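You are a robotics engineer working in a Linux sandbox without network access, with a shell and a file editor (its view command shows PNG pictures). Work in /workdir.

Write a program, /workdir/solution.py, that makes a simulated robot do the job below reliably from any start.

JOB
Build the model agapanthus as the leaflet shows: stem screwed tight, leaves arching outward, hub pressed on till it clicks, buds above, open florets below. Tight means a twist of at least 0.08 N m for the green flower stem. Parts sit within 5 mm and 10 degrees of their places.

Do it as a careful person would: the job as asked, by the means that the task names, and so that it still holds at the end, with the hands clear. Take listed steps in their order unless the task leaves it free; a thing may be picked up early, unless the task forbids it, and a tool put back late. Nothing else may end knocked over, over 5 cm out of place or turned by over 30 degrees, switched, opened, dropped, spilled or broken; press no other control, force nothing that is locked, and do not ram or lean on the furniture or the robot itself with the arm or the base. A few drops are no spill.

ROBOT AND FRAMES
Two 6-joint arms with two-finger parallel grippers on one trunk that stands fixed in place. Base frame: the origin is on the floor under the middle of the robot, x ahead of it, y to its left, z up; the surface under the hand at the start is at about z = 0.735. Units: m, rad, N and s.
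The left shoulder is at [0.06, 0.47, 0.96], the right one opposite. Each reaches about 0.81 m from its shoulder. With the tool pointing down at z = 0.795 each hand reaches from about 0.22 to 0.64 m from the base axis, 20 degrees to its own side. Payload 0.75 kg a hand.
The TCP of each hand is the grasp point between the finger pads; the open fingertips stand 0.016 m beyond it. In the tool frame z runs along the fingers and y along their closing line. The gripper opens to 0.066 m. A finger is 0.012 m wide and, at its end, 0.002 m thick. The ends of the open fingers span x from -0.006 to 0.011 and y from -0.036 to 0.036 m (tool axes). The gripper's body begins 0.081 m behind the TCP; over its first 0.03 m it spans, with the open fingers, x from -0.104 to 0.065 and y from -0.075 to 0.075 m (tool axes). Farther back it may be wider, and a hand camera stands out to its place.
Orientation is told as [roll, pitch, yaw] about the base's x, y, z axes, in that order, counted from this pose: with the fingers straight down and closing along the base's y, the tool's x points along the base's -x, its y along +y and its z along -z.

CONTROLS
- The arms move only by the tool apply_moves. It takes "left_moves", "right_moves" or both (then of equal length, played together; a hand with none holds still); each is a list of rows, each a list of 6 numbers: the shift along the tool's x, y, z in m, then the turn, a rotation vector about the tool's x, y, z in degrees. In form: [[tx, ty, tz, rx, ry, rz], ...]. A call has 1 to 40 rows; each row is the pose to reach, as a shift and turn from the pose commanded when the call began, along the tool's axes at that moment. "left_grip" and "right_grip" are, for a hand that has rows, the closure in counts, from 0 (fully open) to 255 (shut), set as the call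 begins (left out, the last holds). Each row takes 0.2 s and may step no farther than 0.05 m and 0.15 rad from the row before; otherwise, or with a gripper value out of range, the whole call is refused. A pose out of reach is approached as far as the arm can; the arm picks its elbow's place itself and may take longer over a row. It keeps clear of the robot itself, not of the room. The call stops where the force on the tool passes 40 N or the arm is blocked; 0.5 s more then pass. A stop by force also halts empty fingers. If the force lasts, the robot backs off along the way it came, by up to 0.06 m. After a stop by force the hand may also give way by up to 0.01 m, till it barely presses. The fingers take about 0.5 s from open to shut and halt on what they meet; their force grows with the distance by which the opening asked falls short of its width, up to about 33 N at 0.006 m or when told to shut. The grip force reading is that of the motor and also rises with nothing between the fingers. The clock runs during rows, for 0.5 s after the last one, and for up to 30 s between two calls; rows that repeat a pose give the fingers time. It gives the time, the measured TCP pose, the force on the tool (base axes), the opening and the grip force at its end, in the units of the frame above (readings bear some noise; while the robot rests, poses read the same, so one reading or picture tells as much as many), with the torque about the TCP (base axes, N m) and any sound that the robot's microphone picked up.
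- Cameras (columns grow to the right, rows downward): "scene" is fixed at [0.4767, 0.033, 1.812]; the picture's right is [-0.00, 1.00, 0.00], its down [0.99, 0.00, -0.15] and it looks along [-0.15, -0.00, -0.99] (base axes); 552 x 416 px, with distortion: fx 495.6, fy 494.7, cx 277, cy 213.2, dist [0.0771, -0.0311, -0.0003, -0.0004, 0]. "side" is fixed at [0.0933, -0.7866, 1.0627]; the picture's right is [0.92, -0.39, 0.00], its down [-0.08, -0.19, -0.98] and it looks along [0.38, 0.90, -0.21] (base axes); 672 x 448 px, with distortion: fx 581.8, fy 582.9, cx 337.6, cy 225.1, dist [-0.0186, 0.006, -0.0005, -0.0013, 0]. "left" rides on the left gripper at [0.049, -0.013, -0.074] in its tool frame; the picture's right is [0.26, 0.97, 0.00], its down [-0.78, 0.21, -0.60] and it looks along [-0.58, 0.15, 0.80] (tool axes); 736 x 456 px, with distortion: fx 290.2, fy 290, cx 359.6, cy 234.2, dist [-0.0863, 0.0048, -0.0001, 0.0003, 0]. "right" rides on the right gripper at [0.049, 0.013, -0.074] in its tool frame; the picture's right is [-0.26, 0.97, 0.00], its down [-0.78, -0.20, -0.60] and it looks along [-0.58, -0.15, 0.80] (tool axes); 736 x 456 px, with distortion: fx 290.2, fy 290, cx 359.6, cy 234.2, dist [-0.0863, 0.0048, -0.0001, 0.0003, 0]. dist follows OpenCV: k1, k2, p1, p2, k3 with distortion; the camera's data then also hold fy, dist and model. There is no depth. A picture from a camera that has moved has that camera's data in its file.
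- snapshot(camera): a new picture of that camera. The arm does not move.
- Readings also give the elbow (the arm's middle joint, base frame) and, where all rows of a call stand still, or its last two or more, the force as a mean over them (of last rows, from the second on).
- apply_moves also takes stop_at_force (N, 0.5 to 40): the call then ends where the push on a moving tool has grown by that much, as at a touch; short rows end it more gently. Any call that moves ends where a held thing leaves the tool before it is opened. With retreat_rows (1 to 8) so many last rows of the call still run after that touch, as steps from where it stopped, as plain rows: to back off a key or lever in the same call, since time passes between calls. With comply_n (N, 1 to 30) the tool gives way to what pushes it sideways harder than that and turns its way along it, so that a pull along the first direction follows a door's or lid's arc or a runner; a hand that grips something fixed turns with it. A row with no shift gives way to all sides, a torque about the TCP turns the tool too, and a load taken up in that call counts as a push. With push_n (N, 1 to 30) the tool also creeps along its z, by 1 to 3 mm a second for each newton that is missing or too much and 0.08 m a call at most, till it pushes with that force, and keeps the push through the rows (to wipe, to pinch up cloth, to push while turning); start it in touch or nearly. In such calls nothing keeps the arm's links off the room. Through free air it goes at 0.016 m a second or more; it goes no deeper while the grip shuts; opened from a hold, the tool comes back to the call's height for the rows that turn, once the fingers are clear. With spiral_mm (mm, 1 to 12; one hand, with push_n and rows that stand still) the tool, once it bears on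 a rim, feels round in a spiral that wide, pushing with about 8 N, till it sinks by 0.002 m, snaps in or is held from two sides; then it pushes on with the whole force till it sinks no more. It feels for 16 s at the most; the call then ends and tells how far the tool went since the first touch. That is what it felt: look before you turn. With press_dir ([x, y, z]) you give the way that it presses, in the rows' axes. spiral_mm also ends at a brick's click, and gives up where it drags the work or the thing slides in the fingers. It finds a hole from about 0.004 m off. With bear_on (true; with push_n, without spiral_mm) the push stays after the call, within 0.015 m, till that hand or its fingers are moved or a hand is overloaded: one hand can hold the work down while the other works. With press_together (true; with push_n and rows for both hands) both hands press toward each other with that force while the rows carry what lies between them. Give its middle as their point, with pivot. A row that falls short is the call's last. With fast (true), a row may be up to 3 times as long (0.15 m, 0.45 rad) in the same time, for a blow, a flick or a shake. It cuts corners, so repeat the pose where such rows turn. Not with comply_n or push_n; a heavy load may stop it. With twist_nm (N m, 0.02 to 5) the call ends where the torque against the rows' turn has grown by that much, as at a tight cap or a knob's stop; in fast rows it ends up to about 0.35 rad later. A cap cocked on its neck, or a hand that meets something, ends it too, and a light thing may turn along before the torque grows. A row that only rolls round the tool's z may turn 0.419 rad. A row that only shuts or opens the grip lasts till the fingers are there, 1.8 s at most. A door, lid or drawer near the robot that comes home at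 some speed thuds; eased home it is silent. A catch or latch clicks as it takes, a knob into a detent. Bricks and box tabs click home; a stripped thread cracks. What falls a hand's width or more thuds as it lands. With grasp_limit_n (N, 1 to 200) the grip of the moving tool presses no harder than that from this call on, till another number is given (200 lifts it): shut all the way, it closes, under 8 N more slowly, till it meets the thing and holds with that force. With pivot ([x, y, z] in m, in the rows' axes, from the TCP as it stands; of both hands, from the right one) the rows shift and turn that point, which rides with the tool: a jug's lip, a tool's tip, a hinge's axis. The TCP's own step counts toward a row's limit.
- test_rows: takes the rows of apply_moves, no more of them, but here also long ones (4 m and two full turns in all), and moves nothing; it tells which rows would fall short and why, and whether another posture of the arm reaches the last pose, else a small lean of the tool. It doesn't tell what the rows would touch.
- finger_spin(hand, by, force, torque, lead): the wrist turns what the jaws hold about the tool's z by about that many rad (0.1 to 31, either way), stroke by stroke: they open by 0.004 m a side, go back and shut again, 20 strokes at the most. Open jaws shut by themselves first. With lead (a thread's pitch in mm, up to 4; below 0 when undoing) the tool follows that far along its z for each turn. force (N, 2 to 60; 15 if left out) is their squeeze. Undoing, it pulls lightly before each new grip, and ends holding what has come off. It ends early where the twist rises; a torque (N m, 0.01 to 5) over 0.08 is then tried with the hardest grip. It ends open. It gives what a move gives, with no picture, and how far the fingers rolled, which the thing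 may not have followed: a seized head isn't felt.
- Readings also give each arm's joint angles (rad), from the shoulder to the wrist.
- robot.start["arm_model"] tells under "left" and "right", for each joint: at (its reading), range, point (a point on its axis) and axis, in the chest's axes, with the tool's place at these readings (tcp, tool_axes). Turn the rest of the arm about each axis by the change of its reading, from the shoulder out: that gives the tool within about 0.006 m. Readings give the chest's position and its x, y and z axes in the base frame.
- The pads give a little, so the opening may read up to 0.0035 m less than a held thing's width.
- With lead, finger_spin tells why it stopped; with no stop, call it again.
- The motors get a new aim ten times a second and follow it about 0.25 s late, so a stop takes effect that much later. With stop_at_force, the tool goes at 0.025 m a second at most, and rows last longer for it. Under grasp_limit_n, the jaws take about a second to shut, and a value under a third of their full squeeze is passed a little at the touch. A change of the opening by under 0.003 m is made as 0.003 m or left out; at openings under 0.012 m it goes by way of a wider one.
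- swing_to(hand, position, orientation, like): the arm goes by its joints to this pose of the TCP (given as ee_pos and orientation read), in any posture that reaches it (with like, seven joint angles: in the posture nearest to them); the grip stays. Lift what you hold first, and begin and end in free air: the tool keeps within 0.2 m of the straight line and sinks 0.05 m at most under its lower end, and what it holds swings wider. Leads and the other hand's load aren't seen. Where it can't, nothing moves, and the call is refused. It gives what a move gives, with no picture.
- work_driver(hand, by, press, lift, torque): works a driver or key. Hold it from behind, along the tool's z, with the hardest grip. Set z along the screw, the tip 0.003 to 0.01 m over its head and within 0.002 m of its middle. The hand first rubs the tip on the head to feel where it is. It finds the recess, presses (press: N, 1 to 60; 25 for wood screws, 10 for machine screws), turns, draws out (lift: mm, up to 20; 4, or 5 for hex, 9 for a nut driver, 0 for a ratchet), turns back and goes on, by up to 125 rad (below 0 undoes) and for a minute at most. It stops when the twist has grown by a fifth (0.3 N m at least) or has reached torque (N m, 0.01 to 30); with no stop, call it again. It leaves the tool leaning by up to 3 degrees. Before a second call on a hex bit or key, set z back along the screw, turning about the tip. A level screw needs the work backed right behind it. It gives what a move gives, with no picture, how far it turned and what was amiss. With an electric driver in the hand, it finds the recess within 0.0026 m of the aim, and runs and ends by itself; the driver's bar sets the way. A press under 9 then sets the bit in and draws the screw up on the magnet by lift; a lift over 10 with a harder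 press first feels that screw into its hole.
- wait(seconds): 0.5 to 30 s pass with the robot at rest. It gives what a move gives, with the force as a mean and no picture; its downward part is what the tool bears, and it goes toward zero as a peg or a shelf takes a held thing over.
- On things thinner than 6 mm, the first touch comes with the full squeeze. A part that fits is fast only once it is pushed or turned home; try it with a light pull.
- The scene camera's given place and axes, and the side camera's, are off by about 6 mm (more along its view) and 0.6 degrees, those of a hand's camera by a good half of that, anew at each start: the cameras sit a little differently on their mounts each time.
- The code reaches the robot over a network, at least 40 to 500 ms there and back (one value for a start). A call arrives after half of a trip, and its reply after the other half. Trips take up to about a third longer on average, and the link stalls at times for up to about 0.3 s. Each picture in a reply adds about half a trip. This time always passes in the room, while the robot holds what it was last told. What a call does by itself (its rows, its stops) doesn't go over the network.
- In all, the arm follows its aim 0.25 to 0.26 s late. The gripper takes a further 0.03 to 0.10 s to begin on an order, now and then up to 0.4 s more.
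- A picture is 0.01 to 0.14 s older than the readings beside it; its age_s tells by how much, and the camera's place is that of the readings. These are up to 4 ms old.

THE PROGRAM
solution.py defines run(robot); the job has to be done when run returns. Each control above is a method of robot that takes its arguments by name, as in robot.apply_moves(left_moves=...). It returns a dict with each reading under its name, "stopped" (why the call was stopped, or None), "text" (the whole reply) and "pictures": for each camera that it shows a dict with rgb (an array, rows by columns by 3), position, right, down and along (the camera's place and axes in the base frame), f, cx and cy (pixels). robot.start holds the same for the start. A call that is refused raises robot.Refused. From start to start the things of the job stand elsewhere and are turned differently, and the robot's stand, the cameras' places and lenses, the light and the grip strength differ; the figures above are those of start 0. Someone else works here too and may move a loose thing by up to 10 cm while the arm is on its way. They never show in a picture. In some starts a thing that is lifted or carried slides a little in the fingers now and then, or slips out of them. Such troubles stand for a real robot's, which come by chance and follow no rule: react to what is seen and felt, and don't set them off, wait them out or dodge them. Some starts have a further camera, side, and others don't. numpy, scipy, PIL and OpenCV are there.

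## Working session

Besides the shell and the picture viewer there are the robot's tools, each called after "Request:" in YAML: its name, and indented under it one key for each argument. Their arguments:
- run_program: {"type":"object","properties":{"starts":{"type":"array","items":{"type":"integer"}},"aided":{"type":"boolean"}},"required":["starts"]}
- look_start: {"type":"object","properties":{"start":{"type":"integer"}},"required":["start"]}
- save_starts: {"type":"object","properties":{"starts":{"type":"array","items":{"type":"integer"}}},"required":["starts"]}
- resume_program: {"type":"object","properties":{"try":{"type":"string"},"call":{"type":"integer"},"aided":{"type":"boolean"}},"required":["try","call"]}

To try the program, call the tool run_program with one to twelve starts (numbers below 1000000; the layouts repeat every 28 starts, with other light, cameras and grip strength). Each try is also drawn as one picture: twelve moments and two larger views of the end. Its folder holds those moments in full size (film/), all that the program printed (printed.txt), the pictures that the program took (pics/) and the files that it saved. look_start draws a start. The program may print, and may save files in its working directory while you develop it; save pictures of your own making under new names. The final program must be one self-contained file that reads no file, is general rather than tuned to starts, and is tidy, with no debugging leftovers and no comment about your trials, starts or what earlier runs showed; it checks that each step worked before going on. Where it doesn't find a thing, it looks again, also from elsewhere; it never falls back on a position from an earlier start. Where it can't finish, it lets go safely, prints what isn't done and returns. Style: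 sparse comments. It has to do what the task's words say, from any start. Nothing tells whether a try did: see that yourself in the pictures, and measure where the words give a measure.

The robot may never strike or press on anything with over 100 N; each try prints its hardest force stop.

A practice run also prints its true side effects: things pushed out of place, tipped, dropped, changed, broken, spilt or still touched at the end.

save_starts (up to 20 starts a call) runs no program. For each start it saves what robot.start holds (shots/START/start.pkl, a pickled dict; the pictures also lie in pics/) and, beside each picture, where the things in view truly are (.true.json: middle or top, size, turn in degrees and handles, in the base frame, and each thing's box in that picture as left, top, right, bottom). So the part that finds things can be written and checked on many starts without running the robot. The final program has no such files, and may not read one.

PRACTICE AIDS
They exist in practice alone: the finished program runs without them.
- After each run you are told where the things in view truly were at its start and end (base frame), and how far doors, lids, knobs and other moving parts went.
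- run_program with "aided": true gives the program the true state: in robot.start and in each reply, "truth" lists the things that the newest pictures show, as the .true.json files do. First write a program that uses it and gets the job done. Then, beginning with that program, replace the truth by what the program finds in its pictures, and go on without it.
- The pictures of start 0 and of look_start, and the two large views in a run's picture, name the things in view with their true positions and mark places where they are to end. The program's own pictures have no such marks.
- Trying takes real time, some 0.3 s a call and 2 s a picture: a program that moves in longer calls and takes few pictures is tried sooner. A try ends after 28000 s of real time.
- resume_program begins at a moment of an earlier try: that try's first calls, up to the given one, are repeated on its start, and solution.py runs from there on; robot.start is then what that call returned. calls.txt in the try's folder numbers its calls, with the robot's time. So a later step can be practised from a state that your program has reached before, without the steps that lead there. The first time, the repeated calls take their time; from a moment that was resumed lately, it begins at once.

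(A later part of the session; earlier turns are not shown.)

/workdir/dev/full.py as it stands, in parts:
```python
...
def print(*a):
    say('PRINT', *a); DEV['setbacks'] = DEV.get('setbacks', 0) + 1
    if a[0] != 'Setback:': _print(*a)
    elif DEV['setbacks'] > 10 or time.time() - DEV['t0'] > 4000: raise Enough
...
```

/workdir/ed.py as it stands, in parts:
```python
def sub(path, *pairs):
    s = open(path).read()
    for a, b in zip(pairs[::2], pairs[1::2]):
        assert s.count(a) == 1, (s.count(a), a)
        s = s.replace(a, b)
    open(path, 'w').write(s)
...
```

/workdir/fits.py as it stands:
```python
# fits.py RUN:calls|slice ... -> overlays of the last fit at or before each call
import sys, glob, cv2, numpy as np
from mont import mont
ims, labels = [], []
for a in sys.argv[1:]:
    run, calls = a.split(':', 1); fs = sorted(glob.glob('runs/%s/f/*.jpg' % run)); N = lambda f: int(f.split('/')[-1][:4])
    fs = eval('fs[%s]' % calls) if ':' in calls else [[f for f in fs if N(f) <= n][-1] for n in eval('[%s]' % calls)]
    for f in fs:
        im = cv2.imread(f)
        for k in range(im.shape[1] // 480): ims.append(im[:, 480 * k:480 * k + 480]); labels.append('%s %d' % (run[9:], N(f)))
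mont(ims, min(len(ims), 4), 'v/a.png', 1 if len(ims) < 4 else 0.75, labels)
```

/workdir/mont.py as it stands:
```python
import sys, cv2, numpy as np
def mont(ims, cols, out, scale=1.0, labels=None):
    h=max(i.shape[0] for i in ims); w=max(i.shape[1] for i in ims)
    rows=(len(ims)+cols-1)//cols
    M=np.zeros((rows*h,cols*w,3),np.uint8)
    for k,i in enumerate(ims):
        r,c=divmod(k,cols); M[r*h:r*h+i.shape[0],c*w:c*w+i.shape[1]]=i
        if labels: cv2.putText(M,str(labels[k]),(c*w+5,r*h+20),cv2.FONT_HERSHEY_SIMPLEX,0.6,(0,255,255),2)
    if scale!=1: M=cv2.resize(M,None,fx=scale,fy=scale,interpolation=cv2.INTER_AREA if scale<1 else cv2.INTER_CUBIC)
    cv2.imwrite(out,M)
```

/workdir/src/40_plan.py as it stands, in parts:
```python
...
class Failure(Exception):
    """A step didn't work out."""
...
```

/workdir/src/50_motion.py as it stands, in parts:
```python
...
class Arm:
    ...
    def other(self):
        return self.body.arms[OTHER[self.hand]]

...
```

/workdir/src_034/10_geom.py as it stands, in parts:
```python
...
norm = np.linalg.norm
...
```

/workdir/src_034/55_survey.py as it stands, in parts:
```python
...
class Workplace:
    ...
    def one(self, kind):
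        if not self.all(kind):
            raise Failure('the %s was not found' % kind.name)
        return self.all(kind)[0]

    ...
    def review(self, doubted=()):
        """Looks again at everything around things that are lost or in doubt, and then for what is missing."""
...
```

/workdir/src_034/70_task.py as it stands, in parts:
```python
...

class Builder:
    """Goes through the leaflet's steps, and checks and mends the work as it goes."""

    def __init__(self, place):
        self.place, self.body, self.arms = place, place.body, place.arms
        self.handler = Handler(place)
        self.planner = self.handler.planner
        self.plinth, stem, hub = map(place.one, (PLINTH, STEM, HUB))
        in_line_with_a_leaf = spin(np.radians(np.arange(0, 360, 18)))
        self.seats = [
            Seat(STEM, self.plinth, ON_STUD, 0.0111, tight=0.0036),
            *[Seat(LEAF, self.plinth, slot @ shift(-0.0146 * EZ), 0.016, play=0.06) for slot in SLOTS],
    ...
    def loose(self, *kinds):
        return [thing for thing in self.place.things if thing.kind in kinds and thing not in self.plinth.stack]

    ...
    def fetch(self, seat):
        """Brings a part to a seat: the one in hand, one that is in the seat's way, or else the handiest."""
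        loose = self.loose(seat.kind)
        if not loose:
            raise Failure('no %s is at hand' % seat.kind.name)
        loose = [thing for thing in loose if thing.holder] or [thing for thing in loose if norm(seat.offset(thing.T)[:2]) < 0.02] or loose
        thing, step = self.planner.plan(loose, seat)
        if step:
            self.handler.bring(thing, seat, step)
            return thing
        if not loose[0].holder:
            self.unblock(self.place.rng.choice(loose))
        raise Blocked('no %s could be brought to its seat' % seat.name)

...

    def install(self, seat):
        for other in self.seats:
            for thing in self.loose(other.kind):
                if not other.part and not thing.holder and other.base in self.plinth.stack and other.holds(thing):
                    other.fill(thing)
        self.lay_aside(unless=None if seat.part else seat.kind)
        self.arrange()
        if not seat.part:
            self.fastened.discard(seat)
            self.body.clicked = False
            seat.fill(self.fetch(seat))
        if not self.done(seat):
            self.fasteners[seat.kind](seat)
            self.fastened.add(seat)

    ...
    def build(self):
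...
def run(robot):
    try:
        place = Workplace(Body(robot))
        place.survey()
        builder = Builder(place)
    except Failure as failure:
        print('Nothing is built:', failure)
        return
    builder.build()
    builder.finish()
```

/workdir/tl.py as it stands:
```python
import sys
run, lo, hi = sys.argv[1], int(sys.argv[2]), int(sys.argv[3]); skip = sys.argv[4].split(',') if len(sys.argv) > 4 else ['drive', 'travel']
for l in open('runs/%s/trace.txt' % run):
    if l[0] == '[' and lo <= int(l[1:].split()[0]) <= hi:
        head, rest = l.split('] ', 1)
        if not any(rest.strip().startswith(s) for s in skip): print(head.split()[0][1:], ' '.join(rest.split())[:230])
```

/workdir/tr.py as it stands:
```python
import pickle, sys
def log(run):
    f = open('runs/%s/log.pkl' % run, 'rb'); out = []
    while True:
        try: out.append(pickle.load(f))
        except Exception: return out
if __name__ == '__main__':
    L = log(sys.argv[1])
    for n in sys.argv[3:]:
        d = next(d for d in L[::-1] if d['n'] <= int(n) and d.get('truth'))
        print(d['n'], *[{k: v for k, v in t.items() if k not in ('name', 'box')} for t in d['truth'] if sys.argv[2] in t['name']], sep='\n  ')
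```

```bash
cd /workdir && cat src/37_find.py | sed -n 60,226p
```

```text
    """Fits a thing to its best views; returns how well it agrees with them, also without the most telling one."""
    views = best_views(views, outposts(thing), 4, standing(known, thing))
    if len(views) < 2:
        return 0.0
    lines = sorted(fit(rig, {thing: spread}, views, known, reaches)[thing], key=lambda line: line.tally()[0])
    return min(agreement(lines), agreement(lines[:-1]) + 0.2)


def find_bench(points):
    """The pose of the table with its leaflet, from the landmarks on the leaflet."""
    x, y, z = points[(points[:, 2] > TABLE + 0.03) & (points[:, 2] < TABLE + 0.3) & (np.abs(points[:, 0] - 0.65) < 0.25)].T
    if len(x) < 30:
        return None
    foot = x - (z - TABLE) * np.tan(LEAN)
    slants = foot - np.linspace(-0.3, 0.3, 31)[:, None] * y
    on = np.abs(slants - np.median(slants, 1, keepdims=True)) < 0.005
    on = on[on.sum(1).argmax()]
    line, middle = np.polyfit(y[on], foot[on], 1), np.percentile(y[on], [1, 99]).mean()
    return Thing(BENCH, pose(axis_rot(2, -np.arctan(line[0])), [np.polyval(line, middle), middle, TABLE]))


def overhead(views, tone, height):
    """The mean of the views' maps of a tone, laid on a level plane."""
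    X = grid(*FIELD, (height,)).astype(np.float32)
    total, count = 0, 0.3
    for view in views:
        uv = view.project(X).astype(np.float32).reshape(len(FIELD[0]), -1, 2)
        seen = cv2.remap(view.free, uv, None, cv2.INTER_NEAREST)
        total, count = total + seen * (cv2.remap(view.map(tone), uv, None, cv2.INTER_LINEAR) / 255), count + seen
    return (total / count).astype(np.float32)


def footprint(kind):
    """What the plinth's edges, or a board's wood, look like from above."""
    span = np.arange(-1, 1.001, 1 / np.ceil((kind.mesh.radius + 0.02) / CELL))
    cells = grid(span, span) * (len(span) - 1) / 2 * CELL
    if kind is PLINTH:
        near, far = np.sort(np.abs(cells), 1).T
        lines = 3.0 * ((np.abs(far - 0.032) < CELL) & (near < 0.009)) + (np.abs(far - 0.05) < CELL / 2)
        blank = (lines == 0) & (far < 0.047) & (far > 0.014)
        pattern = lines / lines.sum() - blank / blank.sum()
    else:
        off = cKDTree(kind.mesh.skin[:, :2]).query(cells)[0]
        pattern = 2.5 * (off < 0.004) - 1.5 * (off < 0.02)
    return pattern.reshape(len(span), -1).astype(np.float32)


def find_stand(rig, kind, views, known):
    """Looks for the plinth, the rack or the board."""
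    plan = overhead(views, *(('edge', TABLE + 0.0394) if kind is PLINTH else ('wood', TABLE + 0.018)))
    for stand in known:
        if stand.kind in (BOARD, RACK) and kind is not PLINTH:
            cells = (carry(stand.T, 1.05 * stand.mesh.skin)[:, :2] - [FIELD[0][0], FIELD[1][0]]) / CELL
            cv2.fillConvexPoly(plan, cv2.convexHull(cells[:, ::-1].astype(np.int32)), 0)
    pattern, guesses = footprint(kind), []
    for degrees in range(0, 90 if kind is PLINTH else 180, 4):
        match = cv2.filter2D(plan, -1, ndimage.rotate(pattern, degrees, reshape=False, order=1), borderType=cv2.BORDER_CONSTANT)
        i, j = np.unravel_index(match.argmax(), match.shape)
        guesses.append((match[i, j], pose(axis_rot(2, np.radians(degrees)), [FIELD[0][i], FIELD[1][j], TABLE])))
    T = max(guesses, key=lambda guess: guess[0])[1]
    things = [Thing(kind, T @ spin(k * np.pi / 2)) for k in range(4 if kind is RACK else 1)]
    scores = [settle(rig, thing, views, known, STANDING, (12, 6, 3)) for thing in things]
    return things[np.argmax(scores)] if max(scores) > 0.5 else None


class Colours:
    """What the views show of green and blue, apart from the things that are known."""

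    def __init__(self, views, known):
        self.views, self.known, self.open = views, known, {}
        for view in views:
            meshes = [(thing.mesh, thing.seen_in(view)) for thing in known]
            free = view.free & (1 - view.shade([carry(thing.T, thing.mesh.skins[1]) for thing in known if thing.kind is BENCH]))
            for tone in HUES:
                self.open[view, tone] = free & (1 - cv2.dilate(view.silhouettes(meshes, tone), np.ones((7, 7))))

    def share(self, tone, X, views, blur=0):
        """For each point, how much of the tone the views show there."""
        total, count = 0, 0.6
        for view in views:
            uv = view.project(X)
            seen = view.at(self.open[view, tone], uv)
            image = cv2.dilate(view.map(tone), np.ones((2 * blur + 1,) * 2))
            total, count = total + seen * (view.at(image, uv) / 255), count + seen
        return total / count

    def likeness(self, kind, T, views, blur=0):
        shares = [self.share(tone, carry(T, probes), views, blur) for tone, probes in kind.mesh.probes.items()]
        return np.mean([(share ** 2).mean(-1) for share in shares], 0) ** 0.5

    def seeds(self, tone):
        """Points in the room where unexplained patches of a tone meet."""
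        points = [np.zeros((0, 3))]
        for view in self.views:
            _, _, stats, centres = cv2.connectedComponentsWithStats((view.map(tone) > 128) & self.open[view, tone])
            large = [k for k in 1 + np.argsort(-stats[1:, 4])[:12] if stats[k, 4] > 12]
            for ray in view.rays(centres[large]) if large else ():
                lengths = (TABLE + np.arange(0.004, 0.3, 0.004) - view.T[2, 3]) / ray[2]
                points.append(view.T[:3, 3] + lengths[lengths > 0.05, None] * ray)
        points = np.concatenate(points)
        points = points[np.all([(points[:, k] > FIELD[k][0]) & (points[:, k] < FIELD[k][-1]) for k in (0, 1)], 0)]
        share = self.share(tone, points, self.views, 2) - 0.5 * (points[:, 2] - TABLE)
        while len(points) and share.max() > 0.35:
            seed = points[share.argmax()]
            yield seed
            share[norm(points - seed, axis=1) < 0.022] = 0

    def pose_at(self, kind, seed, rng):
        """The pose around a seed in which a part covers most of its colours."""
        around = seed + grid(*[(-0.015, 0, 0.015)] * 2, (0.003,))
        views = best_views(self.views, around, 5, standing(self.known))
        R = np.r_[Rotation.random(700, rng).as_matrix(), rng.choice(kind.rests, 500)[:, :3, :3], np.tile(np.eye(3), (200, 1, 1))]
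        R = axis_rot(2, rng.uniform(0, 2 * np.pi, len(R))) @ R
        anchors = rng.choice(kind.mesh.probes[kind.hue], (2, len(R))).mean(0)
        T = pose(R, seed - (R @ anchors[..., None])[..., 0])
        T[700::2, 2, 3] -= np.minimum(kind.lowest(T[700::2]) - TABLE, 0.025)
        for size, keep in ((1, 60), (0.8, 30), (0.6, 20), (0.4, 10), (0.25, 6), (0.15, 4), (0, 1)) if views else ():
            height = kind.lowest(T) - TABLE
            odd = 15 * np.maximum(-0.004 - height, 0) + 0.05 * ramp(height, 0.003, 0.015)
            T = T[np.argsort(odd - self.likeness(kind, T, views, int(size > 0.7)))[:keep]]
            change = size * rng.normal(size=(480 // keep, keep, 6)) * np.repeat([0.25, 0.004], 3)
            change[0] = 0
            T = (T @ pose(rot(change[..., :3].reshape(-1, 3)).reshape(-1, keep, 3, 3), change[..., 3:] + kind.centre)
                 @ shift(-kind.centre)).reshape(-1, 4, 4)
        return T[0]


def plausible(thing, known):
    """Whether a thing lies on something, and not inside anything."""
    skin = carry(thing.T, thing.mesh.skin)
    gaps = cKDTree(cloud_of(standing(known)), balanced_tree=False).query(skin, distance_upper_bound=0.02)[0]
    x, y, z = carry(inv(next(other.T for other in known if other.kind is BENCH)), skin).T
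    sunk = z < -0.005 - np.maximum(-0.335 - x, np.abs(y) - 0.455).clip(0)
    return gaps.min() < 0.012 and np.mean(gaps < 0.003) < (0.6 if thing.kind is LEAF else 0.4) and not sunk.any()


def find_part(rig, kind, views, known, rng):
    """Looks for a part that is not among the known things, wherever and however it lies."""
    colours = Colours(views, known)
    for seed in itertools.islice(colours.seeds(kind.hue), 5):
        T = colours.pose_at(kind, seed, rng)
        things = [Thing(kind, T)]
        if kind in (BUD, FLORET):
            things.append(Thing(BUD if kind is FLORET else FLORET, T))
        if kind is STEM:
            things.append(Thing(kind, T @ shift(2 * kind.mesh.middle) @ spin(np.pi, 0)))
        if kind is HUB:
            foot = carry(T, kind.centre) - kind.centre
            things += [Thing(kind, shift(foot) @ spin(np.radians(turn))) for turn in (0, 18, 36, 54)]
        scores = []
        for thing in things:
            scores.append(settle(rig, thing, views, known) * plausible(thing, known))
            if scores[-1] > 0.85:
                break
        if max(scores) > 0.6 and things[np.argmax(scores)].kind is kind:
            return things[np.argmax(scores)]
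    return None


def find_at(rig, kind, places, views, known):
    """The parts that stand at some of the given places."""
    colours, found = Colours(views, known), []
    for T in places[colours.likeness(kind, places, views, 1) > 0.3]:
        thing = Thing(kind, T)
        if settle(rig, thing, views, known, [0.05, 0.05, 0.05, 0.002, 0.002, 0.001], (4, 2)) > 0.6 and plausible(thing, known):
            found.append(thing)
    return found
```

```bash
cd /workdir && cat > e_.py <<'EOF'
from ed import *
sub('src/37_find.py', '''    """Whether a thing lies on something, and not inside anything."""
''', '''    """Whether a thing lies on something, not inside anything, and is no double of a known one."""
    if any(other.kind is thing.kind and not other.holder and norm(other.centre - thing.centre) < 0.02 for other in known):
        return False
''')
sub('src/70_task.py', '''

class Builder:
''', '''

class Gone(Exception):
    """A part that is needed is nowhere to be found."""


class Builder:
''', '''        if not loose:
            raise Failure('no %s is at hand' % seat.kind.name)
''', '', '''    def install(self, seat):
''', '''    def install(self, seat):
        searches = itertools.count()
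        while not (seat.part or self.loose(seat.kind)):
            if next(searches) == 3:
                raise Gone
            self.place.review()
''', '''        loose = self.loose(seat.kind)
''', '''        loose = self.loose(seat.kind)
        if not loose:
            raise Failure('no %s is at hand' % seat.name)
''', '''    builder.build()
''', '''    with suppress(Gone):
        builder.build()
''')
EOF
python e_.py && python build.py log full && sed -n '/def fetch/,/def inspect/p' src/70_task.py && OMP_NUM_THREADS=1 python mock.py 028_start5 | cut -c1-100,300-
```

```text
    def fetch(self, seat):
        """Brings a part to a seat: the one in hand, one that is in the seat's way, or else the handiest."""
        loose = self.loose(seat.kind)
        if not loose:
            raise Failure('no %s is at hand' % seat.name)
        loose = [thing for thing in loose if thing.holder] or [thing for thing in loose if norm(seat.offset(thing.T)[:2]) < 0.02] or loose
        thing, step = self.planner.plan(loose, seat)
        if step:
            self.handler.bring(thing, seat, step)
            return thing
        if not loose[0].holder:
            self.unblock(self.place.rng.choice(loose))
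        raise Blocked('no %s could be brought to its seat' % seat.name)

    def unblock(self, thing):
        """Picks up a part that is of no use as it lies, or else one that is in its way, or else pushes it along."""
        for part in sorted(self.loose(*ORDER), key=lambda part: norm(part.centre - thing.centre)):
            if norm(part.centre - thing.centre) < 0.06 and not at_home(part) and (visits := self.planner.takings(part)):
                return self.handler.take(part, visits[0])
        if not at_home(thing):
            self.handler.shove(thing)

    def install(self, seat):
        searches = itertools.count()
        while not (seat.part or self.loose(seat.kind)):
            if next(searches) == 3:
                raise Gone
            self.place.review()
        for other in self.seats:
            for thing in self.loose(other.kind):
                if not other.part and not thing.holder and other.base in self.plinth.stack and other.holds(thing):
                    other.fill(thing)
        self.lay_aside(unless=None if seat.part else seat.kind)
        self.arrange()
        if not seat.part:
            self.fastened.discard(seat)
            self.body.clicked = False
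            seat.fill(self.fetch(seat))
        if not self.done(seat):
            self.fasteners[seat.kind](seat)
            self.fastened.add(seat)

    def inspect(self):
028_start5 cpu 69 t 1013 calls 392 pics 366 [ 0.37 -0.06] slide[-0.08 -0.01] R0:0.0 st:0.0 | R20:0.10.5 | L28:0.2 >2 fl:0.5 | L20:1.2 fl:0.5 | L20:1.4 fl:0.4 | <The agapanthus is built.>
```

Request:
run_program:
  starts: [17,18,19,20,21,22,23,24]
  aided: true

```text
start 17: the program ran to its end; ended at 1915 s after 1160 calls; force stops 0; side effects: none; picture: runs/035_start17/film.png
truly, at the start (base frame, m): stone plinth middle [0.485, 0.054, 0.761], turned -91.0 degrees; strap leaf middle [0.377, -0.252, 0.786], turned -83.0 degrees; strap leaf middle [0.426, -0.247, 0.786], turned -83.0 degrees; strap leaf middle [0.476, -0.241, 0.786], turned -83.0 degrees; strap leaf middle [0.526, -0.235, 0.786], turned -83.0 degrees; purple bud middle [0.38, 0.448, 0.778], turned -90.0 degrees; purple bud middle [0.38, 0.382, 0.778], turned -90.0 degrees; purple bud middle [0.38, 0.318, 0.778], turned -90.0 degrees; purple bud middle [0.38, 0.253, 0.778], turned -90.0 degrees; purple bud middle [0.45, 0.448, 0.778], turned -90.0 degrees; purple bud middle [0.45, 0.383, 0.778], turned -90.0 degrees; open blue floret middle [0.43, 0.489, 0.745], turned -103.0 degrees; open blue floret middle [0.331, 0.131, 0.745], turned -162.0 degrees; open blue floret middle [0.443, 0.505, 0.745], turned 115.0 degrees; open blue floret middle [0.528, 0.188, 0.745], turned 31.0 degrees; open blue floret middle [0.416, 0.162, 0.745], turned 137.0 degrees
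truly, at the end (base frame, m): stone plinth middle [0.346, -0.041, 0.761], turned -99.0 degrees; strap leaf middle [0.414, -0.053, 0.804], turned -9.0 degrees; strap leaf middle [0.357, 0.027, 0.804], turned 81.0 degrees; strap leaf middle [0.335, -0.109, 0.804], turned -99.0 degrees; strap leaf middle [0.278, -0.03, 0.804], turned 171.0 degrees; purple bud middle [0.326, -0.019, 0.98], turned -141.0 degrees; purple bud middle [0.319, -0.053, 0.98], turned 148.0 degrees; purple bud middle [0.351, -0.071, 0.979], turned -170.0 degrees; purple bud middle [0.357, -0.014, 0.98], turned -94.0 degrees; purple bud middle [0.375, -0.047, 0.98], turned -75.0 degrees; purple bud middle [0.342, -0.04, 0.989], turned -161.0 degrees; open blue floret middle [0.3, -0.035, 0.958], turned 64.0 degrees; open blue floret middle [0.38, -0.073, 0.958], turned -151.0 degrees; open blue floret middle [0.387, -0.02, 0.958], turned -143.0 degrees; open blue floret middle [0.338, 0.005, 0.958], turned 49.0 degrees; open blue floret middle [0.324, -0.082, 0.958], turned 33.0 degrees
The agapanthus is built.

start 18: the program ran to its end; ended at 2081 s after 1267 calls; force stops 0; side effects: none; picture: runs/035_start18/film.png
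truly, at the start (base frame, m): stone plinth middle [0.462, 0.037, 0.761], turned -81.0 degrees; strap leaf middle [0.375, -0.252, 0.786], turned -90.0 degrees; strap leaf middle [0.425, -0.252, 0.786], turned -90.0 degrees; strap leaf middle [0.475, -0.252, 0.786], turned -90.0 degrees; strap leaf middle [0.525, -0.252, 0.786], turned -90.0 degrees; purple bud middle [0.38, 0.448, 0.778], turned -90.0 degrees; purple bud middle [0.38, 0.383, 0.778], turned -90.0 degrees; purple bud middle [0.38, 0.318, 0.778], turned -90.0 degrees; purple bud middle [0.38, 0.253, 0.778], turned -90.0 degrees; purple bud middle [0.45, 0.448, 0.778], turned -90.0 degrees; purple bud middle [0.45, 0.382, 0.778], turned -90.0 degrees; open blue floret middle [0.316, 0.456, 0.745], turned -164.0 degrees; open blue floret middle [0.456, -0.057, 0.745], turned 28.0 degrees; open blue floret middle [0.532, 0.15, 0.745], turned -117.0 degrees; open blue floret middle [0.353, 0.043, 0.745], turned -133.0 degrees; open blue floret middle [0.576, 0.163, 0.745], turned -12.0 degrees
truly, at the end (base frame, m): stone plinth middle [0.353, 0.092, 0.761], turned -70.0 degrees; strap leaf middle [0.418, 0.116, 0.804], turned 20.0 degrees; strap leaf middle [0.377, 0.028, 0.804], turned -70.0 degrees; strap leaf middle [0.33, 0.157, 0.804], turned 110.0 degrees; strap leaf middle [0.288, 0.068, 0.804], turned -160.0 degrees; purple bud middle [0.325, 0.083, 0.98], turned -142.0 degrees; purple bud middle [0.37, 0.117, 0.979], turned -140.0 degrees; purple bud middle [0.355, 0.089, 0.989], turned -58.0 degrees; purple bud middle [0.334, 0.114, 0.98], turned -107.0 degrees; purple bud middle [0.382, 0.086, 0.98], turned -1.0 degrees; purple bud middle [0.356, 0.063, 0.98], turned -32.0 degrees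; open blue floret middle [0.401, 0.111, 0.957], turned -36.0 degrees; open blue floret middle [0.381, 0.055, 0.958], turned -155.0 degrees; open blue floret middle [0.308, 0.105, 0.958], turned -126.0 degrees; open blue floret middle [0.351, 0.139, 0.958], turned 42.0 degrees; open blue floret middle [0.327, 0.054, 0.958], turned 10.0 degrees
The agapanthus is built.

start 19: the program ran to its end; ended at 1661 s after 1119 calls; force stops 0; side effects: none; picture: runs/035_start19/film.png
truly, at the start (base frame, m): stone plinth middle [0.447, -0.019, 0.761], turned -96.0 degrees; strap leaf middle [0.375, -0.352, 0.786], turned -90.0 degrees; strap leaf middle [0.425, -0.352, 0.786], turned -90.0 degrees; strap leaf middle [0.475, -0.352, 0.786], turned -90.0 degrees; strap leaf middle [0.525, -0.352, 0.786], turned -90.0 degrees; purple bud middle [0.38, 0.348, 0.778], turned -90.0 degrees; purple bud middle [0.38, 0.283, 0.778], turned -90.0 degrees; purple bud middle [0.38, 0.218, 0.778], turned -90.0 degrees; purple bud middle [0.38, 0.153, 0.778], turned -90.0 degrees; purple bud middle [0.45, 0.348, 0.778], turned -90.0 degrees; purple bud middle [0.45, 0.283, 0.778], turned -90.0 degrees; open blue floret middle [0.564, -0.047, 0.745], turned -173.0 degrees; open blue floret middle [0.326, 0.127, 0.745], turned -159.0 degrees; open blue floret middle [0.487, 0.46, 0.737], turned 10.0 degrees; open blue floret middle [0.589, 0.217, 0.745], turned 134.0 degrees; open blue floret middle [0.396, 0.396, 0.745], turned -112.0 degrees
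truly, at the end (base frame, m): stone plinth middle [0.368, -0.069, 0.761], turned -107.0 degrees; strap leaf middle [0.434, -0.089, 0.804], turned -17.0 degrees; strap leaf middle [0.388, -0.002, 0.804], turned 73.0 degrees; strap leaf middle [0.347, -0.135, 0.804], turned -107.0 degrees; strap leaf middle [0.302, -0.048, 0.804], turned 163.0 degrees; purple bud middle [0.393, -0.085, 0.979], turned -11.0 degrees; purple bud middle [0.338, -0.069, 0.979], turned -83.0 degrees; purple bud middle [0.356, -0.041, 0.98], turned -122.0 degrees; purple bud middle [0.365, -0.07, 0.989], turned 2.0 degrees; purple bud middle [0.362, -0.097, 0.98], turned -38.0 degrees; purple bud middle [0.391, -0.049, 0.979], turned -76.0 degrees; open blue floret middle [0.414, -0.068, 0.959], turned -103.0 degrees; open blue floret middle [0.384, -0.112, 0.958], turned 162.0 degrees; open blue floret middle [0.328, -0.044, 0.958], turned -19.0 degrees; open blue floret middle [0.331, -0.098, 0.958], turned 90.0 degrees; open blue floret middle [0.381, -0.024, 0.958], turned 2.0 degrees
The agapanthus is built.

start 20: the program ran to its end; ended at 1792 s after 1140 calls; force stops 0; side effects: none; picture: runs/035_start20/film.png
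truly, at the start (base frame, m): stone plinth middle [0.455, 0.041, 0.761], turned -88.0 degrees; strap leaf middle [0.372, -0.242, 0.786], turned -89.0 degrees; strap leaf middle [0.422, -0.242, 0.786], turned -89.0 degrees; strap leaf middle [0.472, -0.241, 0.786], turned -89.0 degrees; strap leaf middle [0.522, -0.24, 0.786], turned -89.0 degrees; purple bud middle [0.38, 0.448, 0.778], turned -90.0 degrees; purple bud middle [0.38, 0.383, 0.778], turned -90.0 degrees; purple bud middle [0.38, 0.318, 0.778], turned -90.0 degrees; purple bud middle [0.38, 0.253, 0.778], turned -90.0 degrees; purple bud middle [0.45, 0.448, 0.778], turned -90.0 degrees; purple bud middle [0.45, 0.383, 0.778], turned -90.0 degrees; open blue floret middle [0.353, -0.011, 0.745], turned -137.0 degrees; open blue floret middle [0.362, 0.144, 0.745], turned -146.0 degrees; open blue floret middle [0.492, 0.144, 0.745], turned -118.0 degrees; open blue floret middle [0.699, 0.399, 0.745], turned -26.0 degrees; open blue floret middle [0.325, 0.418, 0.745], turned -25.0 degrees
truly, at the end (base frame, m): stone plinth middle [0.345, -0.048, 0.761], turned -94.0 degrees; strap leaf middle [0.414, -0.053, 0.804], turned -4.0 degrees; strap leaf middle [0.351, 0.021, 0.804], turned 86.0 degrees; strap leaf middle [0.276, -0.042, 0.804], turned 176.0 degrees; strap leaf middle [0.339, -0.117, 0.804], turned -94.0 degrees; purple bud middle [0.343, -0.078, 0.979], turned 0.0 degrees; purple bud middle [0.315, -0.054, 0.979], turned 138.0 degrees; purple bud middle [0.331, -0.022, 0.98], turned -126.0 degrees; purple bud middle [0.364, -0.024, 0.979], turned -159.0 degrees; purple bud middle [0.373, -0.056, 0.98], turned -85.0 degrees; purple bud middle [0.343, -0.045, 0.989], turned -178.0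 degrees; open blue floret middle [0.315, -0.083, 0.958], turned 157.0 degrees; open blue floret middle [0.37, -0.087, 0.958], turned -165.0 degrees; open blue floret middle [0.346, -0.002, 0.959], turned 115.0 degrees; open blue floret middle [0.302, -0.03, 0.958], turned -96.0 degrees; open blue floret middle [0.39, -0.037, 0.958], turned -16.0 degrees
The agapanthus is built.

start 21: the program ran to its end; ended at 1701 s after 1133 calls; force stops 0; side effects: none; picture: runs/035_start21/film.png
truly, at the start (base frame, m): stone plinth middle [0.485, -0.016, 0.761], turned -92.0 degrees; strap leaf middle [0.372, -0.352, 0.786], turned -88.0 degrees; strap leaf middle [0.422, -0.35, 0.786], turned -88.0 degrees; strap leaf middle [0.472, -0.349, 0.786], turned -88.0 degrees; strap leaf middle [0.522, -0.347, 0.786], turned -88.0 degrees; purple bud middle [0.38, 0.348, 0.778], turned -90.0 degrees; purple bud middle [0.38, 0.283, 0.778], turned -90.0 degrees; purple bud middle [0.38, 0.218, 0.778], turned -90.0 degrees; purple bud middle [0.38, 0.153, 0.778], turned -90.0 degrees; purple bud middle [0.45, 0.348, 0.778], turned -90.0 degrees; purple bud middle [0.45, 0.283, 0.778], turned -90.0 degrees; open blue floret middle [0.383, 0.06, 0.745], turned -31.0 degrees; open blue floret middle [0.477, 0.09, 0.745], turned 86.0 degrees; open blue floret middle [0.296, 0.289, 0.745], turned 25.0 degrees; open blue floret middle [0.64, 0.337, 0.745], turned 39.0 degrees; open blue floret middle [0.55, 0.181, 0.76], turned 34.0 degrees
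truly, at the end (base frame, m): stone plinth middle [0.387, -0.096, 0.761], turned -76.0 degrees; strap leaf middle [0.454, -0.079, 0.804], turned 14.0 degrees; strap leaf middle [0.404, -0.163, 0.804], turned -76.0 degrees; strap leaf middle [0.32, -0.114, 0.804], turned -166.0 degrees; strap leaf middle [0.369, -0.029, 0.804], turned 104.0 degrees; purple bud middle [0.416, -0.088, 0.98], turned -40.0 degrees; purple bud middle [0.403, -0.122, 0.979], turned 2.0 degrees; purple bud middle [0.369, -0.12, 0.98], turned -3.0 degrees; purple bud middle [0.388, -0.093, 0.989], turned 10.0 degrees; purple bud middle [0.36, -0.083, 0.98], turned 102.0 degrees; purple bud middle [0.389, -0.066, 0.98], turned -27.0 degrees; open blue floret middle [0.43, -0.114, 0.958], turned 85.0 degrees; open blue floret middle [0.383, -0.142, 0.958], turned -39.0 degrees; open blue floret middle [0.417, -0.061, 0.958], turned -23.0 degrees; open blue floret middle [0.362, -0.057, 0.958], turned -108.0 degrees; open blue floret middle [0.342, -0.107, 0.958], turned 58.0 degrees
The agapanthus is built.

start 22: the program ran to its end; ended at 1827 s after 1110 calls; force stops 0; side effects: none; picture: runs/035_start22/film.png
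truly, at the start (base frame, m): stone plinth middle [0.396, 0.035, 0.761], turned -103.0 degrees; strap leaf middle [0.325, -0.302, 0.786], turned -90.0 degrees; strap leaf middle [0.375, -0.302, 0.786], turned -90.0 degrees; strap leaf middle [0.425, -0.302, 0.786], turned -90.0 degrees; strap leaf middle [0.475, -0.302, 0.786], turned -90.0 degrees; purple bud middle [0.33, 0.398, 0.778], turned -90.0 degrees; purple bud middle [0.33, 0.333, 0.778], turned -90.0 degrees; purple bud middle [0.33, 0.268, 0.778], turned -90.0 degrees; purple bud middle [0.33, 0.203, 0.778], turned -90.0 degrees; purple bud middle [0.4, 0.398, 0.778], turned -90.0 degrees; purple bud middle [0.4, 0.332, 0.778], turned -90.0 degrees; open blue floret middle [0.291, 0.137, 0.745], turned -59.0 degrees; open blue floret middle [0.539, 0.056, 0.745], turned -33.0 degrees; open blue floret middle [0.267, 0.203, 0.745], turned 172.0 degrees; open blue floret middle [0.278, 0.432, 0.745], turned 125.0 degrees; open blue floret middle [0.569, 0.441, 0.745], turned 15.0 degrees
truly, at the end (base frame, m): stone plinth middle [0.315, 0.022, 0.761], turned -104.0 degrees; strap leaf middle [0.383, 0.006, 0.804], turned -14.0 degrees; strap leaf middle [0.249, 0.039, 0.804], turned 166.0 degrees; strap leaf middle [0.332, 0.089, 0.804], turned 76.0 degrees; strap leaf middle [0.298, -0.045, 0.804], turned -104.0 degrees; purple bud middle [0.288, 0.01, 0.979], turned -72.0 degrees; purple bud middle [0.33, 0.048, 0.98], turned -90.0 degrees; purple bud middle [0.296, 0.045, 0.979], turned -113.0 degrees; purple bud middle [0.316, 0.025, 0.989], turned -53.0 degrees; purple bud middle [0.317, -0.008, 0.979], turned -21.0 degrees; purple bud middle [0.345, 0.015, 0.979], turned 3.0 degrees;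 open blue floret middle [0.344, -0.014, 0.958], turned -2.0 degrees; open blue floret middle [0.271, 0.034, 0.958], turned -45.0 degrees; open blue floret middle [0.313, 0.068, 0.958], turned 64.0 degrees; open blue floret middle [0.291, -0.017, 0.958], turned 105.0 degrees; open blue floret middle [0.359, 0.039, 0.958], turned -9.0 degrees
The agapanthus is built.

start 23: the program ran to its end; ended at 2012 s after 1269 calls; force stops 0; side effects: none; picture: runs/035_start23/film.png
truly, at the start (base frame, m): stone plinth middle [0.521, 0.055, 0.761], turned -93.0 degrees; strap leaf middle [0.42, -0.232, 0.786], turned -92.0 degrees; strap leaf middle [0.469, -0.233, 0.786], turned -92.0 degrees; strap leaf middle [0.519, -0.235, 0.786], turned -92.0 degrees; strap leaf middle [0.569, -0.236, 0.786], turned -92.0 degrees; purple bud middle [0.43, 0.448, 0.778], turned -90.0 degrees; purple bud middle [0.43, 0.383, 0.778], turned -90.0 degrees; purple bud middle [0.43, 0.318, 0.778], turned -90.0 degrees; purple bud middle [0.43, 0.253, 0.778], turned -90.0 degrees; purple bud middle [0.5, 0.448, 0.778], turned -90.0 degrees; purple bud middle [0.5, 0.383, 0.778], turned -90.0 degrees; open blue floret middle [0.53, 0.155, 0.745], turned 110.0 degrees; open blue floret middle [0.399, 0.195, 0.745], turned -35.0 degrees; open blue floret middle [0.396, 0.531, 0.743], turned -42.0 degrees; open blue floret middle [0.676, 0.395, 0.745], turned -12.0 degrees; open blue floret middle [0.366, 0.373, 0.745], turned -15.0 degrees
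truly, at the end (base frame, m): stone plinth middle [0.397, 0.083, 0.761], turned -109.0 degrees; strap leaf middle [0.462, 0.06, 0.804], turned -19.0 degrees; strap leaf middle [0.42, 0.148, 0.804], turned 71.0 degrees; strap leaf middle [0.373, 0.018, 0.804], turned -109.0 degrees; strap leaf middle [0.332, 0.106, 0.804], turned 161.0 degrees; purple bud middle [0.38, 0.108, 0.979], turned -142.0 degrees; purple bud middle [0.415, 0.107, 0.979], turned -36.0 degrees; purple bud middle [0.367, 0.074, 0.979], turned -139.0 degrees; purple bud middle [0.426, 0.073, 0.979], turned -4.0 degrees; purple bud middle [0.395, 0.053, 0.979], turned -76.0 degrees; purple bud middle [0.396, 0.086, 0.989], turned -103.0 degrees; open blue floret middle [0.397, 0.129, 0.958], turned 38.0 degrees; open blue floret middle [0.353, 0.098, 0.958], turned 11.0 degrees; open blue floret middle [0.367, 0.048, 0.959], turned 88.0 degrees; open blue floret middle [0.422, 0.044, 0.958], turned 93.0 degrees; open blue floret middle [0.441, 0.095, 0.958], turned -13.0 degrees
The agapanthus is built.

start 24: the program ran to its end; ended at 1670 s after 1070 calls; force stops 0; side effects: none; picture: runs/035_start24/film.png
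truly, at the start (base frame, m): stone plinth middle [0.457, -0.049, 0.761], turned -100.0 degrees; strap leaf middle [0.375, -0.352, 0.786], turned -90.0 degrees; strap leaf middle [0.425, -0.352, 0.786], turned -90.0 degrees; strap leaf middle [0.475, -0.352, 0.786], turned -90.0 degrees; strap leaf middle [0.525, -0.352, 0.786], turned -90.0 degrees; purple bud middle [0.38, 0.348, 0.778], turned -90.0 degrees; purple bud middle [0.38, 0.283, 0.778], turned -90.0 degrees; purple bud middle [0.38, 0.218, 0.778], turned -90.0 degrees; purple bud middle [0.38, 0.153, 0.778], turned -90.0 degrees; purple bud middle [0.45, 0.348, 0.778], turned -90.0 degrees; purple bud middle [0.45, 0.283, 0.778], turned -90.0 degrees; open blue floret middle [0.359, -0.062, 0.745], turned -112.0 degrees; open blue floret middle [0.492, 0.097, 0.756], turned 174.0 degrees; open blue floret middle [0.312, 0.391, 0.745], turned 112.0 degrees; open blue floret middle [0.301, 0.089, 0.745], turned 75.0 degrees; open blue floret middle [0.569, -0.141, 0.745], turned -25.0 degrees
truly, at the end (base frame, m): stone plinth middle [0.368, -0.07, 0.761], turned -106.0 degrees; strap leaf middle [0.435, -0.09, 0.804], turned -16.0 degrees; strap leaf middle [0.388, -0.004, 0.804], turned 74.0 degrees; strap leaf middle [0.302, -0.051, 0.804], turned 164.0 degrees; strap leaf middle [0.349, -0.137, 0.804], turned -106.0 degrees; purple bud middle [0.35, -0.046, 0.979], turned -140.0 degrees; purple bud middle [0.367, -0.1, 0.98], turned -176.0 degrees; purple bud middle [0.398, -0.077, 0.98], turned 135.0 degrees; purple bud middle [0.372, -0.069, 0.989], turned -167.0 degrees; purple bud middle [0.339, -0.08, 0.979], turned 113.0 degrees; purple bud middle [0.386, -0.045, 0.979], turned -148.0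 degrees; open blue floret middle [0.324, -0.057, 0.958], turned -147.0 degrees; open blue floret middle [0.412, -0.054, 0.958], turned 51.0 degrees; open blue floret middle [0.369, -0.024, 0.958], turned 62.0 degrees; open blue floret middle [0.343, -0.109, 0.958], turned 86.0 degrees; open blue floret middle [0.396, -0.107, 0.958], turned 95.0 degrees
The agapanthus is built.
```

```bash
cd /workdir && cp -r src src_035 && for s in 17 18 19 20 21 22 23 24; do echo "== $s"; grep -h "PRINT\|SHOVE" runs/035_start$s/trace.txt | cut -c1-150; done
cat > fin.py <<'EOF'
# final truth of runs: each flower's distance along its socket, aside, and tilt
import sys, numpy as np
from tr import log
for run in sys.argv[1:]:
    run = run.rstrip('/').split('/')[-1]
    T = next(d['truth'] for d in log(run)[::-1] if d.get('truth'))
    P = next(np.array(t['centre']) for t in T if 'plinth' in t['name']); C = np.r_[P[:2], 0.9365]
    out = []
    for name in ('bud', 'floret', 'leaf'):
        out.append(name + ' ' + ' '.join('%.0f/%d' % (1e3 * np.linalg.norm((t['centre'] - C)[:2 if name == 'leaf' else 3]), t['tilt']) for t in T if name in t['name'] and 'leaflet' not in t['name']))
    print(run, *out)
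EOF
python fin.py runs/035_* runs/034_* runs/033_*
```

```text
== 17
[84 t216 w249 c24] PRINT Setback: the plinth is not where it should be
[970 t1514 w2440 c143] PRINT Setback: the floret is not where it should be
[1160 t1915 w3082 c186] PRINT The agapanthus is built.
== 18
[476 t821 w1199 c54] PRINT Setback: the leaf could not be got into a fitting hold
[1267 t2080 w3459 c163] PRINT The agapanthus is built.
== 19
[1119 t1660 w2698 c155] PRINT The agapanthus is built.
== 20
[1140 t1792 w3021 c147] PRINT The agapanthus is built.
== 21
[703 t1025 w1522 c91] PRINT Setback: the bud could not be got into a fitting hold
[1133 t1701 w2816 c175] PRINT The agapanthus is built.
== 22
[1110 t1827 w3042 c174] PRINT The agapanthus is built.
== 23
[389 t682 w989 c46] PRINT Setback: the leaf does not go into its seat
[1269 t2012 w3407 c172] PRINT The agapanthus is built.
== 24
[487 t820 w1143 c58] PRINT Setback: the hub did not click
[1070 t1670 w2739 c145] PRINT The agapanthus is built.
035_start17 bud 53/36 53/37 52/38 52/37 53/37 53/6 floret 51/69 51/68 51/68 51/69 51/68 leaf 69/4 69/4 69/4 69/4
035_start18 bud 53/37 52/38 53/7 52/37 53/37 52/37 floret 56/73 51/69 52/68 52/69 51/68 leaf 69/4 68/4 69/4 69/4
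035_start19 bud 52/38 52/38 53/37 53/6 52/37 52/38 floret 51/67 51/69 52/68 52/69 52/68 leaf 69/4 70/4 69/4 69/4
035_start20 bud 52/38 52/39 53/37 52/38 52/37 53/5 floret 51/69 51/69 51/67 51/68 51/69 leaf 69/4 69/4 69/4 69/4
035_start21 bud 53/37 52/39 53/37 53/6 53/37 53/38 floret 51/69 51/68 51/69 51/68 51/69 leaf 69/4 69/4 69/4 69/4
035_start22 bud 52/38 53/37 52/39 53/6 52/39 52/39 floret 51/68 50/69 51/69 51/69 52/69 leaf 70/4 68/4 69/4 69/4
035_start23 bud 52/39 52/39 53/39 52/39 52/38 53/5 floret 51/69 51/69 51/66 51/69 50/68 leaf 69/4 69/4 69/4 69/4
035_start24 bud 52/38 53/37 53/37 53/6 52/39 52/39 floret 51/69 52/69 51/68 51/69 51/69 leaf 70/4 69/4 69/4 70/4
034_start1 bud 53/39 52/39 53/37 53/7 52/39 53/37 floret 52/67 51/69 51/67 52/69 51/69 leaf 69/4 69/4 68/4 68/4
034_start11 bud 1464/86 53/37 52/39 52/35 53/36 52/38 floret 303/78 347/78 465/78 560/78 436/78 leaf 70/4 70/4 69/4 69/4
034_start15 bud 53/37 53/37 53/37 53/37 52/38 53/5 floret 51/69 51/67 52/68 52/68 51/67 leaf 69/4 70/4 69/4 69/4
034_start16 bud 52/39 53/37 53/37 53/6 53/37 53/37 floret 51/69 51/67 51/69 52/67 52/69 leaf 69/4 69/4 69/4 69/4
034_start2 bud 53/39 52/39 53/6 53/37 53/37 52/38 floret 51/69 51/68 51/68 51/69 51/68 leaf 69/4 70/4 69/4 69/4
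034_start3 bud 52/37 52/38 53/39 52/38 52/38 53/6 floret 52/69 51/69 51/69 51/66 51/69 leaf 69/4 69/4 69/4 69/4
034_start4 bud 53/37 52/38 52/38 53/37 53/38 53/6 floret 52/69 51/69 51/67 51/67 51/68 leaf 69/4 69/4 69/4 70/4
034_start6 bud 53/36 53/37 52/36 52/38 52/39 53/7 floret 52/68 52/69 51/67 51/69 51/68 leaf 69/4 69/4 70/4 69/4
033_start0 bud 53/37 52/37 53/37 53/6 53/37 53/37 floret 52/69 52/69 51/69 51/69 51/69 leaf 69/4 69/4 69/4 69/4
033_start12 bud 53/37 53/37 52/39 52/38 53/5 53/37 floret 51/69 51/68 51/67 51/68 52/69 leaf 69/4 69/4 69/4 69/4
033_start14 bud 53/4 52/36 52/39 52/39 53/36 52/36 floret 52/69 51/69 51/67 51/69 51/67 leaf 69/4 69/4 69/4 69/4
033_start2 bud 53/37 52/38 53/7 52/38 52/37 52/35 floret 51/69 51/68 502/78 84/114 51/68 leaf 69/4 70/4 69/4 69/4
033_start5 bud 52/36 52/35 53/37 53/6 53/37 52/38 floret 51/69 52/69 51/69 51/69 51/69 leaf 69/4 69/4 69/4 69/4
033_start7 bud 53/37 53/37 52/36 52/38 53/37 53/6 floret 52/69 51/69 51/69 51/69 51/69 leaf 69/4 70/4 70/4 69/4
033_start8 bud 52/37 52/39 53/37 53/5 53/37 53/37 floret 51/69 51/68 51/69 52/67 51/69 leaf 69/4 69/4 69/4 69/4
033_start9 bud 53/38 52/36 52/39 53/5 53/37 52/36 floret 51/69 51/69 50/68 52/67 51/69 leaf 69/4 69/4 69/4 70/4
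```

```bash
cd /workdir; grep "HOLDS.*floret\|INSERT floret\|TAKE floret" runs/035_start18/trace.txt | cut -c1-130; cat > t47.py <<'EOF'
import sys, numpy as np
from tr import log
L = log(sys.argv[1]); goal = np.array(eval(sys.argv[2])); last = None
for d in L:
    for t in d.get('truth') or []:
        if sys.argv[3] in t['name'] and np.linalg.norm(t['centre'] - goal) < 0.02:
            s = (tuple(t['centre']), t['tilt'])
            if last is None or np.abs(np.array(s[0]) - last[0]).max() > 0.0011 or abs(s[1] - last[1]) > 1: print(d['n'], d['call'], [k for k in d['args']], s); last = s
EOF
python t47.py 035_start18 "[0.401, 0.111, 0.957]" floret
```

```text
[54 t141 w169 c18] TAKE floret [379.5  19.7 736.4] z[-0.71  0.66  0.23] yaw 66 left 10 0.3
[991 t1597 w2611 c116] TAKE floret [326.2 421.9 737.2] z[-0.26  0.93  0.24] yaw 11 left 5 0.3
[1003 t1623 w2643 c117] INSERT floret left 0.4
[1031 t1658 w2736 c122] HOLDS True floret [ 0.6 -0.3  6.2]
[1031 t1658 w2738 c124] TAKE floret [438.3 -23.4 735.3] z[ 0.45 -0.86  0.25] yaw -146 right 5 0.7
[1045 t1684 w2768 c125] INSERT floret right 0.6
[1088 t1743 w2942 c133] HOLDS True floret [ 0.7 -0.1  5.9]
[1088 t1743 w2943 c135] TAKE floret [504.6 317.5 761.7] z[-0.98  0.04  0.22] yaw 100 left 5 0.4
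[1102 t1778 w2986 c136] INSERT floret left 0.5
[1142 t1828 w3111 c141] HOLDS True floret [0.8 0.1 6.4]
[1142 t1828 w3111 c141] TAKE floret [582.  201.  736.1] z[-0.17 -0.96  0.23] yaw -11 left 21 0.4
[1157 t1868 w3161 c143] INSERT floret left 0.4
[1194 t1933 w3281 c151] HOLDS True floret [ 1.  -0.   6.6]
[1194 t1933 w3281 c151] TAKE floret [563.7 134.8 735.8] z[-0.87  0.45  0.23] yaw -145 left 19 1.4
[1211 t1968 w3314 c152] INSERT floret left 0.9
[1250 t2026 w3415 c159] HOLDS True floret [0.7 0.  6.6]
[1265 t2066 w3449 c162] HOLDS True floret [0.8 0.  6.5]
[1265 t2066 w3449 c162] HOLDS True floret [ 0.7 -0.3  6.8]
[1265 t2066 w3449 c163] HOLDS True floret [ 0.6 -0.1  7. ]
[1265 t2066 w3449 c163] HOLDS True floret [ 0.5  0.7 10.5]
[1265 t2066 w3449 c163] HOLDS True floret [ 0.8 -0.2  6.1]
1009 apply_moves ['left_moves'] ((0.411, 0.115, 0.97), 62)
1012 snapshot ['camera'] ((0.412, 0.114, 0.972), 62)
1013 apply_moves ['left_moves'] ((0.409, 0.114, 0.969), 62)
1019 apply_moves ['left_moves'] ((0.404, 0.111, 0.965), 62)
1022 apply_moves ['left_moves'] ((0.399, 0.111, 0.963), 63)
1025 apply_moves ['left_moves'] ((0.396, 0.109, 0.961), 63)
1028 apply_moves ['left_grip', 'left_moves'] ((0.397, 0.109, 0.958), 69)
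1135 snapshot ['camera'] ((0.397, 0.107, 0.959), 66)
1136 apply_moves ['left_moves'] ((0.401, 0.112, 0.956), 77)
1139 apply_moves ['left_grip', 'left_moves'] ((0.402, 0.109, 0.958), 73)
1178 apply_moves ['left_moves'] ((0.4, 0.111, 0.957), 72)
```

```bash
cd /workdir && python tl.py 035_start18 1102 1142 | cut -c1-170 | tail -42; python tl.py 035_start18 1250 1267 | grep -v "bud\|leaf" | cut -c1-150 | tail -16; python fits.py 035_start18:1135,1138
```

```text
1102 measure [0.94] floret [53.3 -0.9 18.9] z[-0.98 0.01 -0.22] yaw -105 in left
1102 INSERT floret left 0.5
1106 measure [0.71] hub [352.5 93.1 909.8] z[0. 0. 1.] yaw 164
1109 measure [0.88] floret [53.2 -0.8 18.4] z[-0.99 0.02 -0.17] yaw -102 in left
1109 measure [0.88 0.75] floret [53.2 -0.8 18.5] z[-0.99 0.02 -0.17] yaw -102 in left hub [352.6 93.5 909.5] z[0. 0. 1.] yaw 163
1109 sight aside 1.4 over mouth 15.4 turn 3.0
1113 measure [0.86 0.64] floret [53.2 -0.8 18.4] z[-0.99 0.02 -0.16] yaw -102 in left hub [352.7 94.1 909.2] z[0. 0. 1.] yaw 163
1113 sight aside 0.2 over mouth 6.9 turn 0.3
1121 measure [0.85 0.71] floret [53.2 -0.8 18.4] z[-0.99 0.02 -0.17] yaw -102 in left hub [352.4 94.1 909.2] z[0. 0. 1.] yaw 163
1121 sight aside 1.1 over mouth 2.5 turn 0.3
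1129 measure [0.87 0.79] floret [53.2 -0.7 18.5] z[-0.99 0.02 -0.17] yaw -102 in left hub [352.5 94. 909.2] z[0. 0. 1.] yaw 163
1129 sight aside 0.5 over mouth 2.2 turn 0.3
1132 measure [0.85 0.81] floret [52.9 -0.7 19.3] z[-0.99 0.02 -0.17] yaw -102 in left hub [352.6 93.9 909.2] z[0. 0. 1.] yaw 163
1132 sight aside 0.9 over mouth -3.4 turn 0.6
1135 measure [0.81 0.71] floret [52.9 -1. 19.5] z[-0.98 0.02 -0.18] yaw -103 in left hub [352.8 93.8 909.3] z[0. 0. 1.] yaw 164
1135 sight aside 0.5 over mouth -8.9 turn 0.4
1138 measure [0.78 0.6 ] floret [52.8 -1. 19.8] z[-0.98 0.02 -0.19] yaw -104 in left hub [352.4 93.6 909.3] z[0. 0. 1.] yaw 164
1138 sight aside 0.3 over mouth -13.8 turn 0.5
1142 CLOSEUPS [0.351 0.148 0.965] []
1142 confirm True 0.92 floret [352.2 105.5 943.9] z[-0.04 0.93 0.36] yaw 92
1142 HOLDS True floret [0.8 0.1 6.4]
1142 POINT floret13_1142
1142 TAKE floret [582. 201. 736.1] z[-0.17 -0.96 0.23] yaw -11 left 21 0.4
1265 confirm True 0.88 floret [341.5 96.8 944.3] z[-0.89 0.26 0.37] yaw 166
1265 HOLDS True floret [0.8 0. 6.5]
1265 CLOSEUPS [0.323 0.046 0.963] []
1265 confirm True 0.91 floret [346.4 84.1 944.2] z[-0.53 -0.76 0.37] yaw -123
1265 HOLDS True floret [ 0.7 -0.3 6.8]
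1265 CLOSEUPS [0.386 0.049 0.963] []
1265 confirm True 0.88 floret [360.2 84.5 944.1] z[ 0.55 -0.75 0.37] yaw -53
1265 HOLDS True floret [ 0.6 -0.1 7. ]
1265 CLOSEUPS [0.406 0.113 0.961] []
1265 confirm True 0.82 floret [364.8 97.6 944.2] z[0.89 0.35 0.3 ] yaw 18
1265 HOLDS True floret [ 0.5 0.7 10.5]
1265 CLOSEUPS [0.351 0.15 0.961] []
1265 confirm True 0.87 floret [352.6 105.2 944.1] z[-0.05 0.93 0.37] yaw 92
1265 HOLDS True floret [ 0.8 -0.2 6.1]
1267 PRINT The agapanthus is built.
1267 POINT end_1267
```

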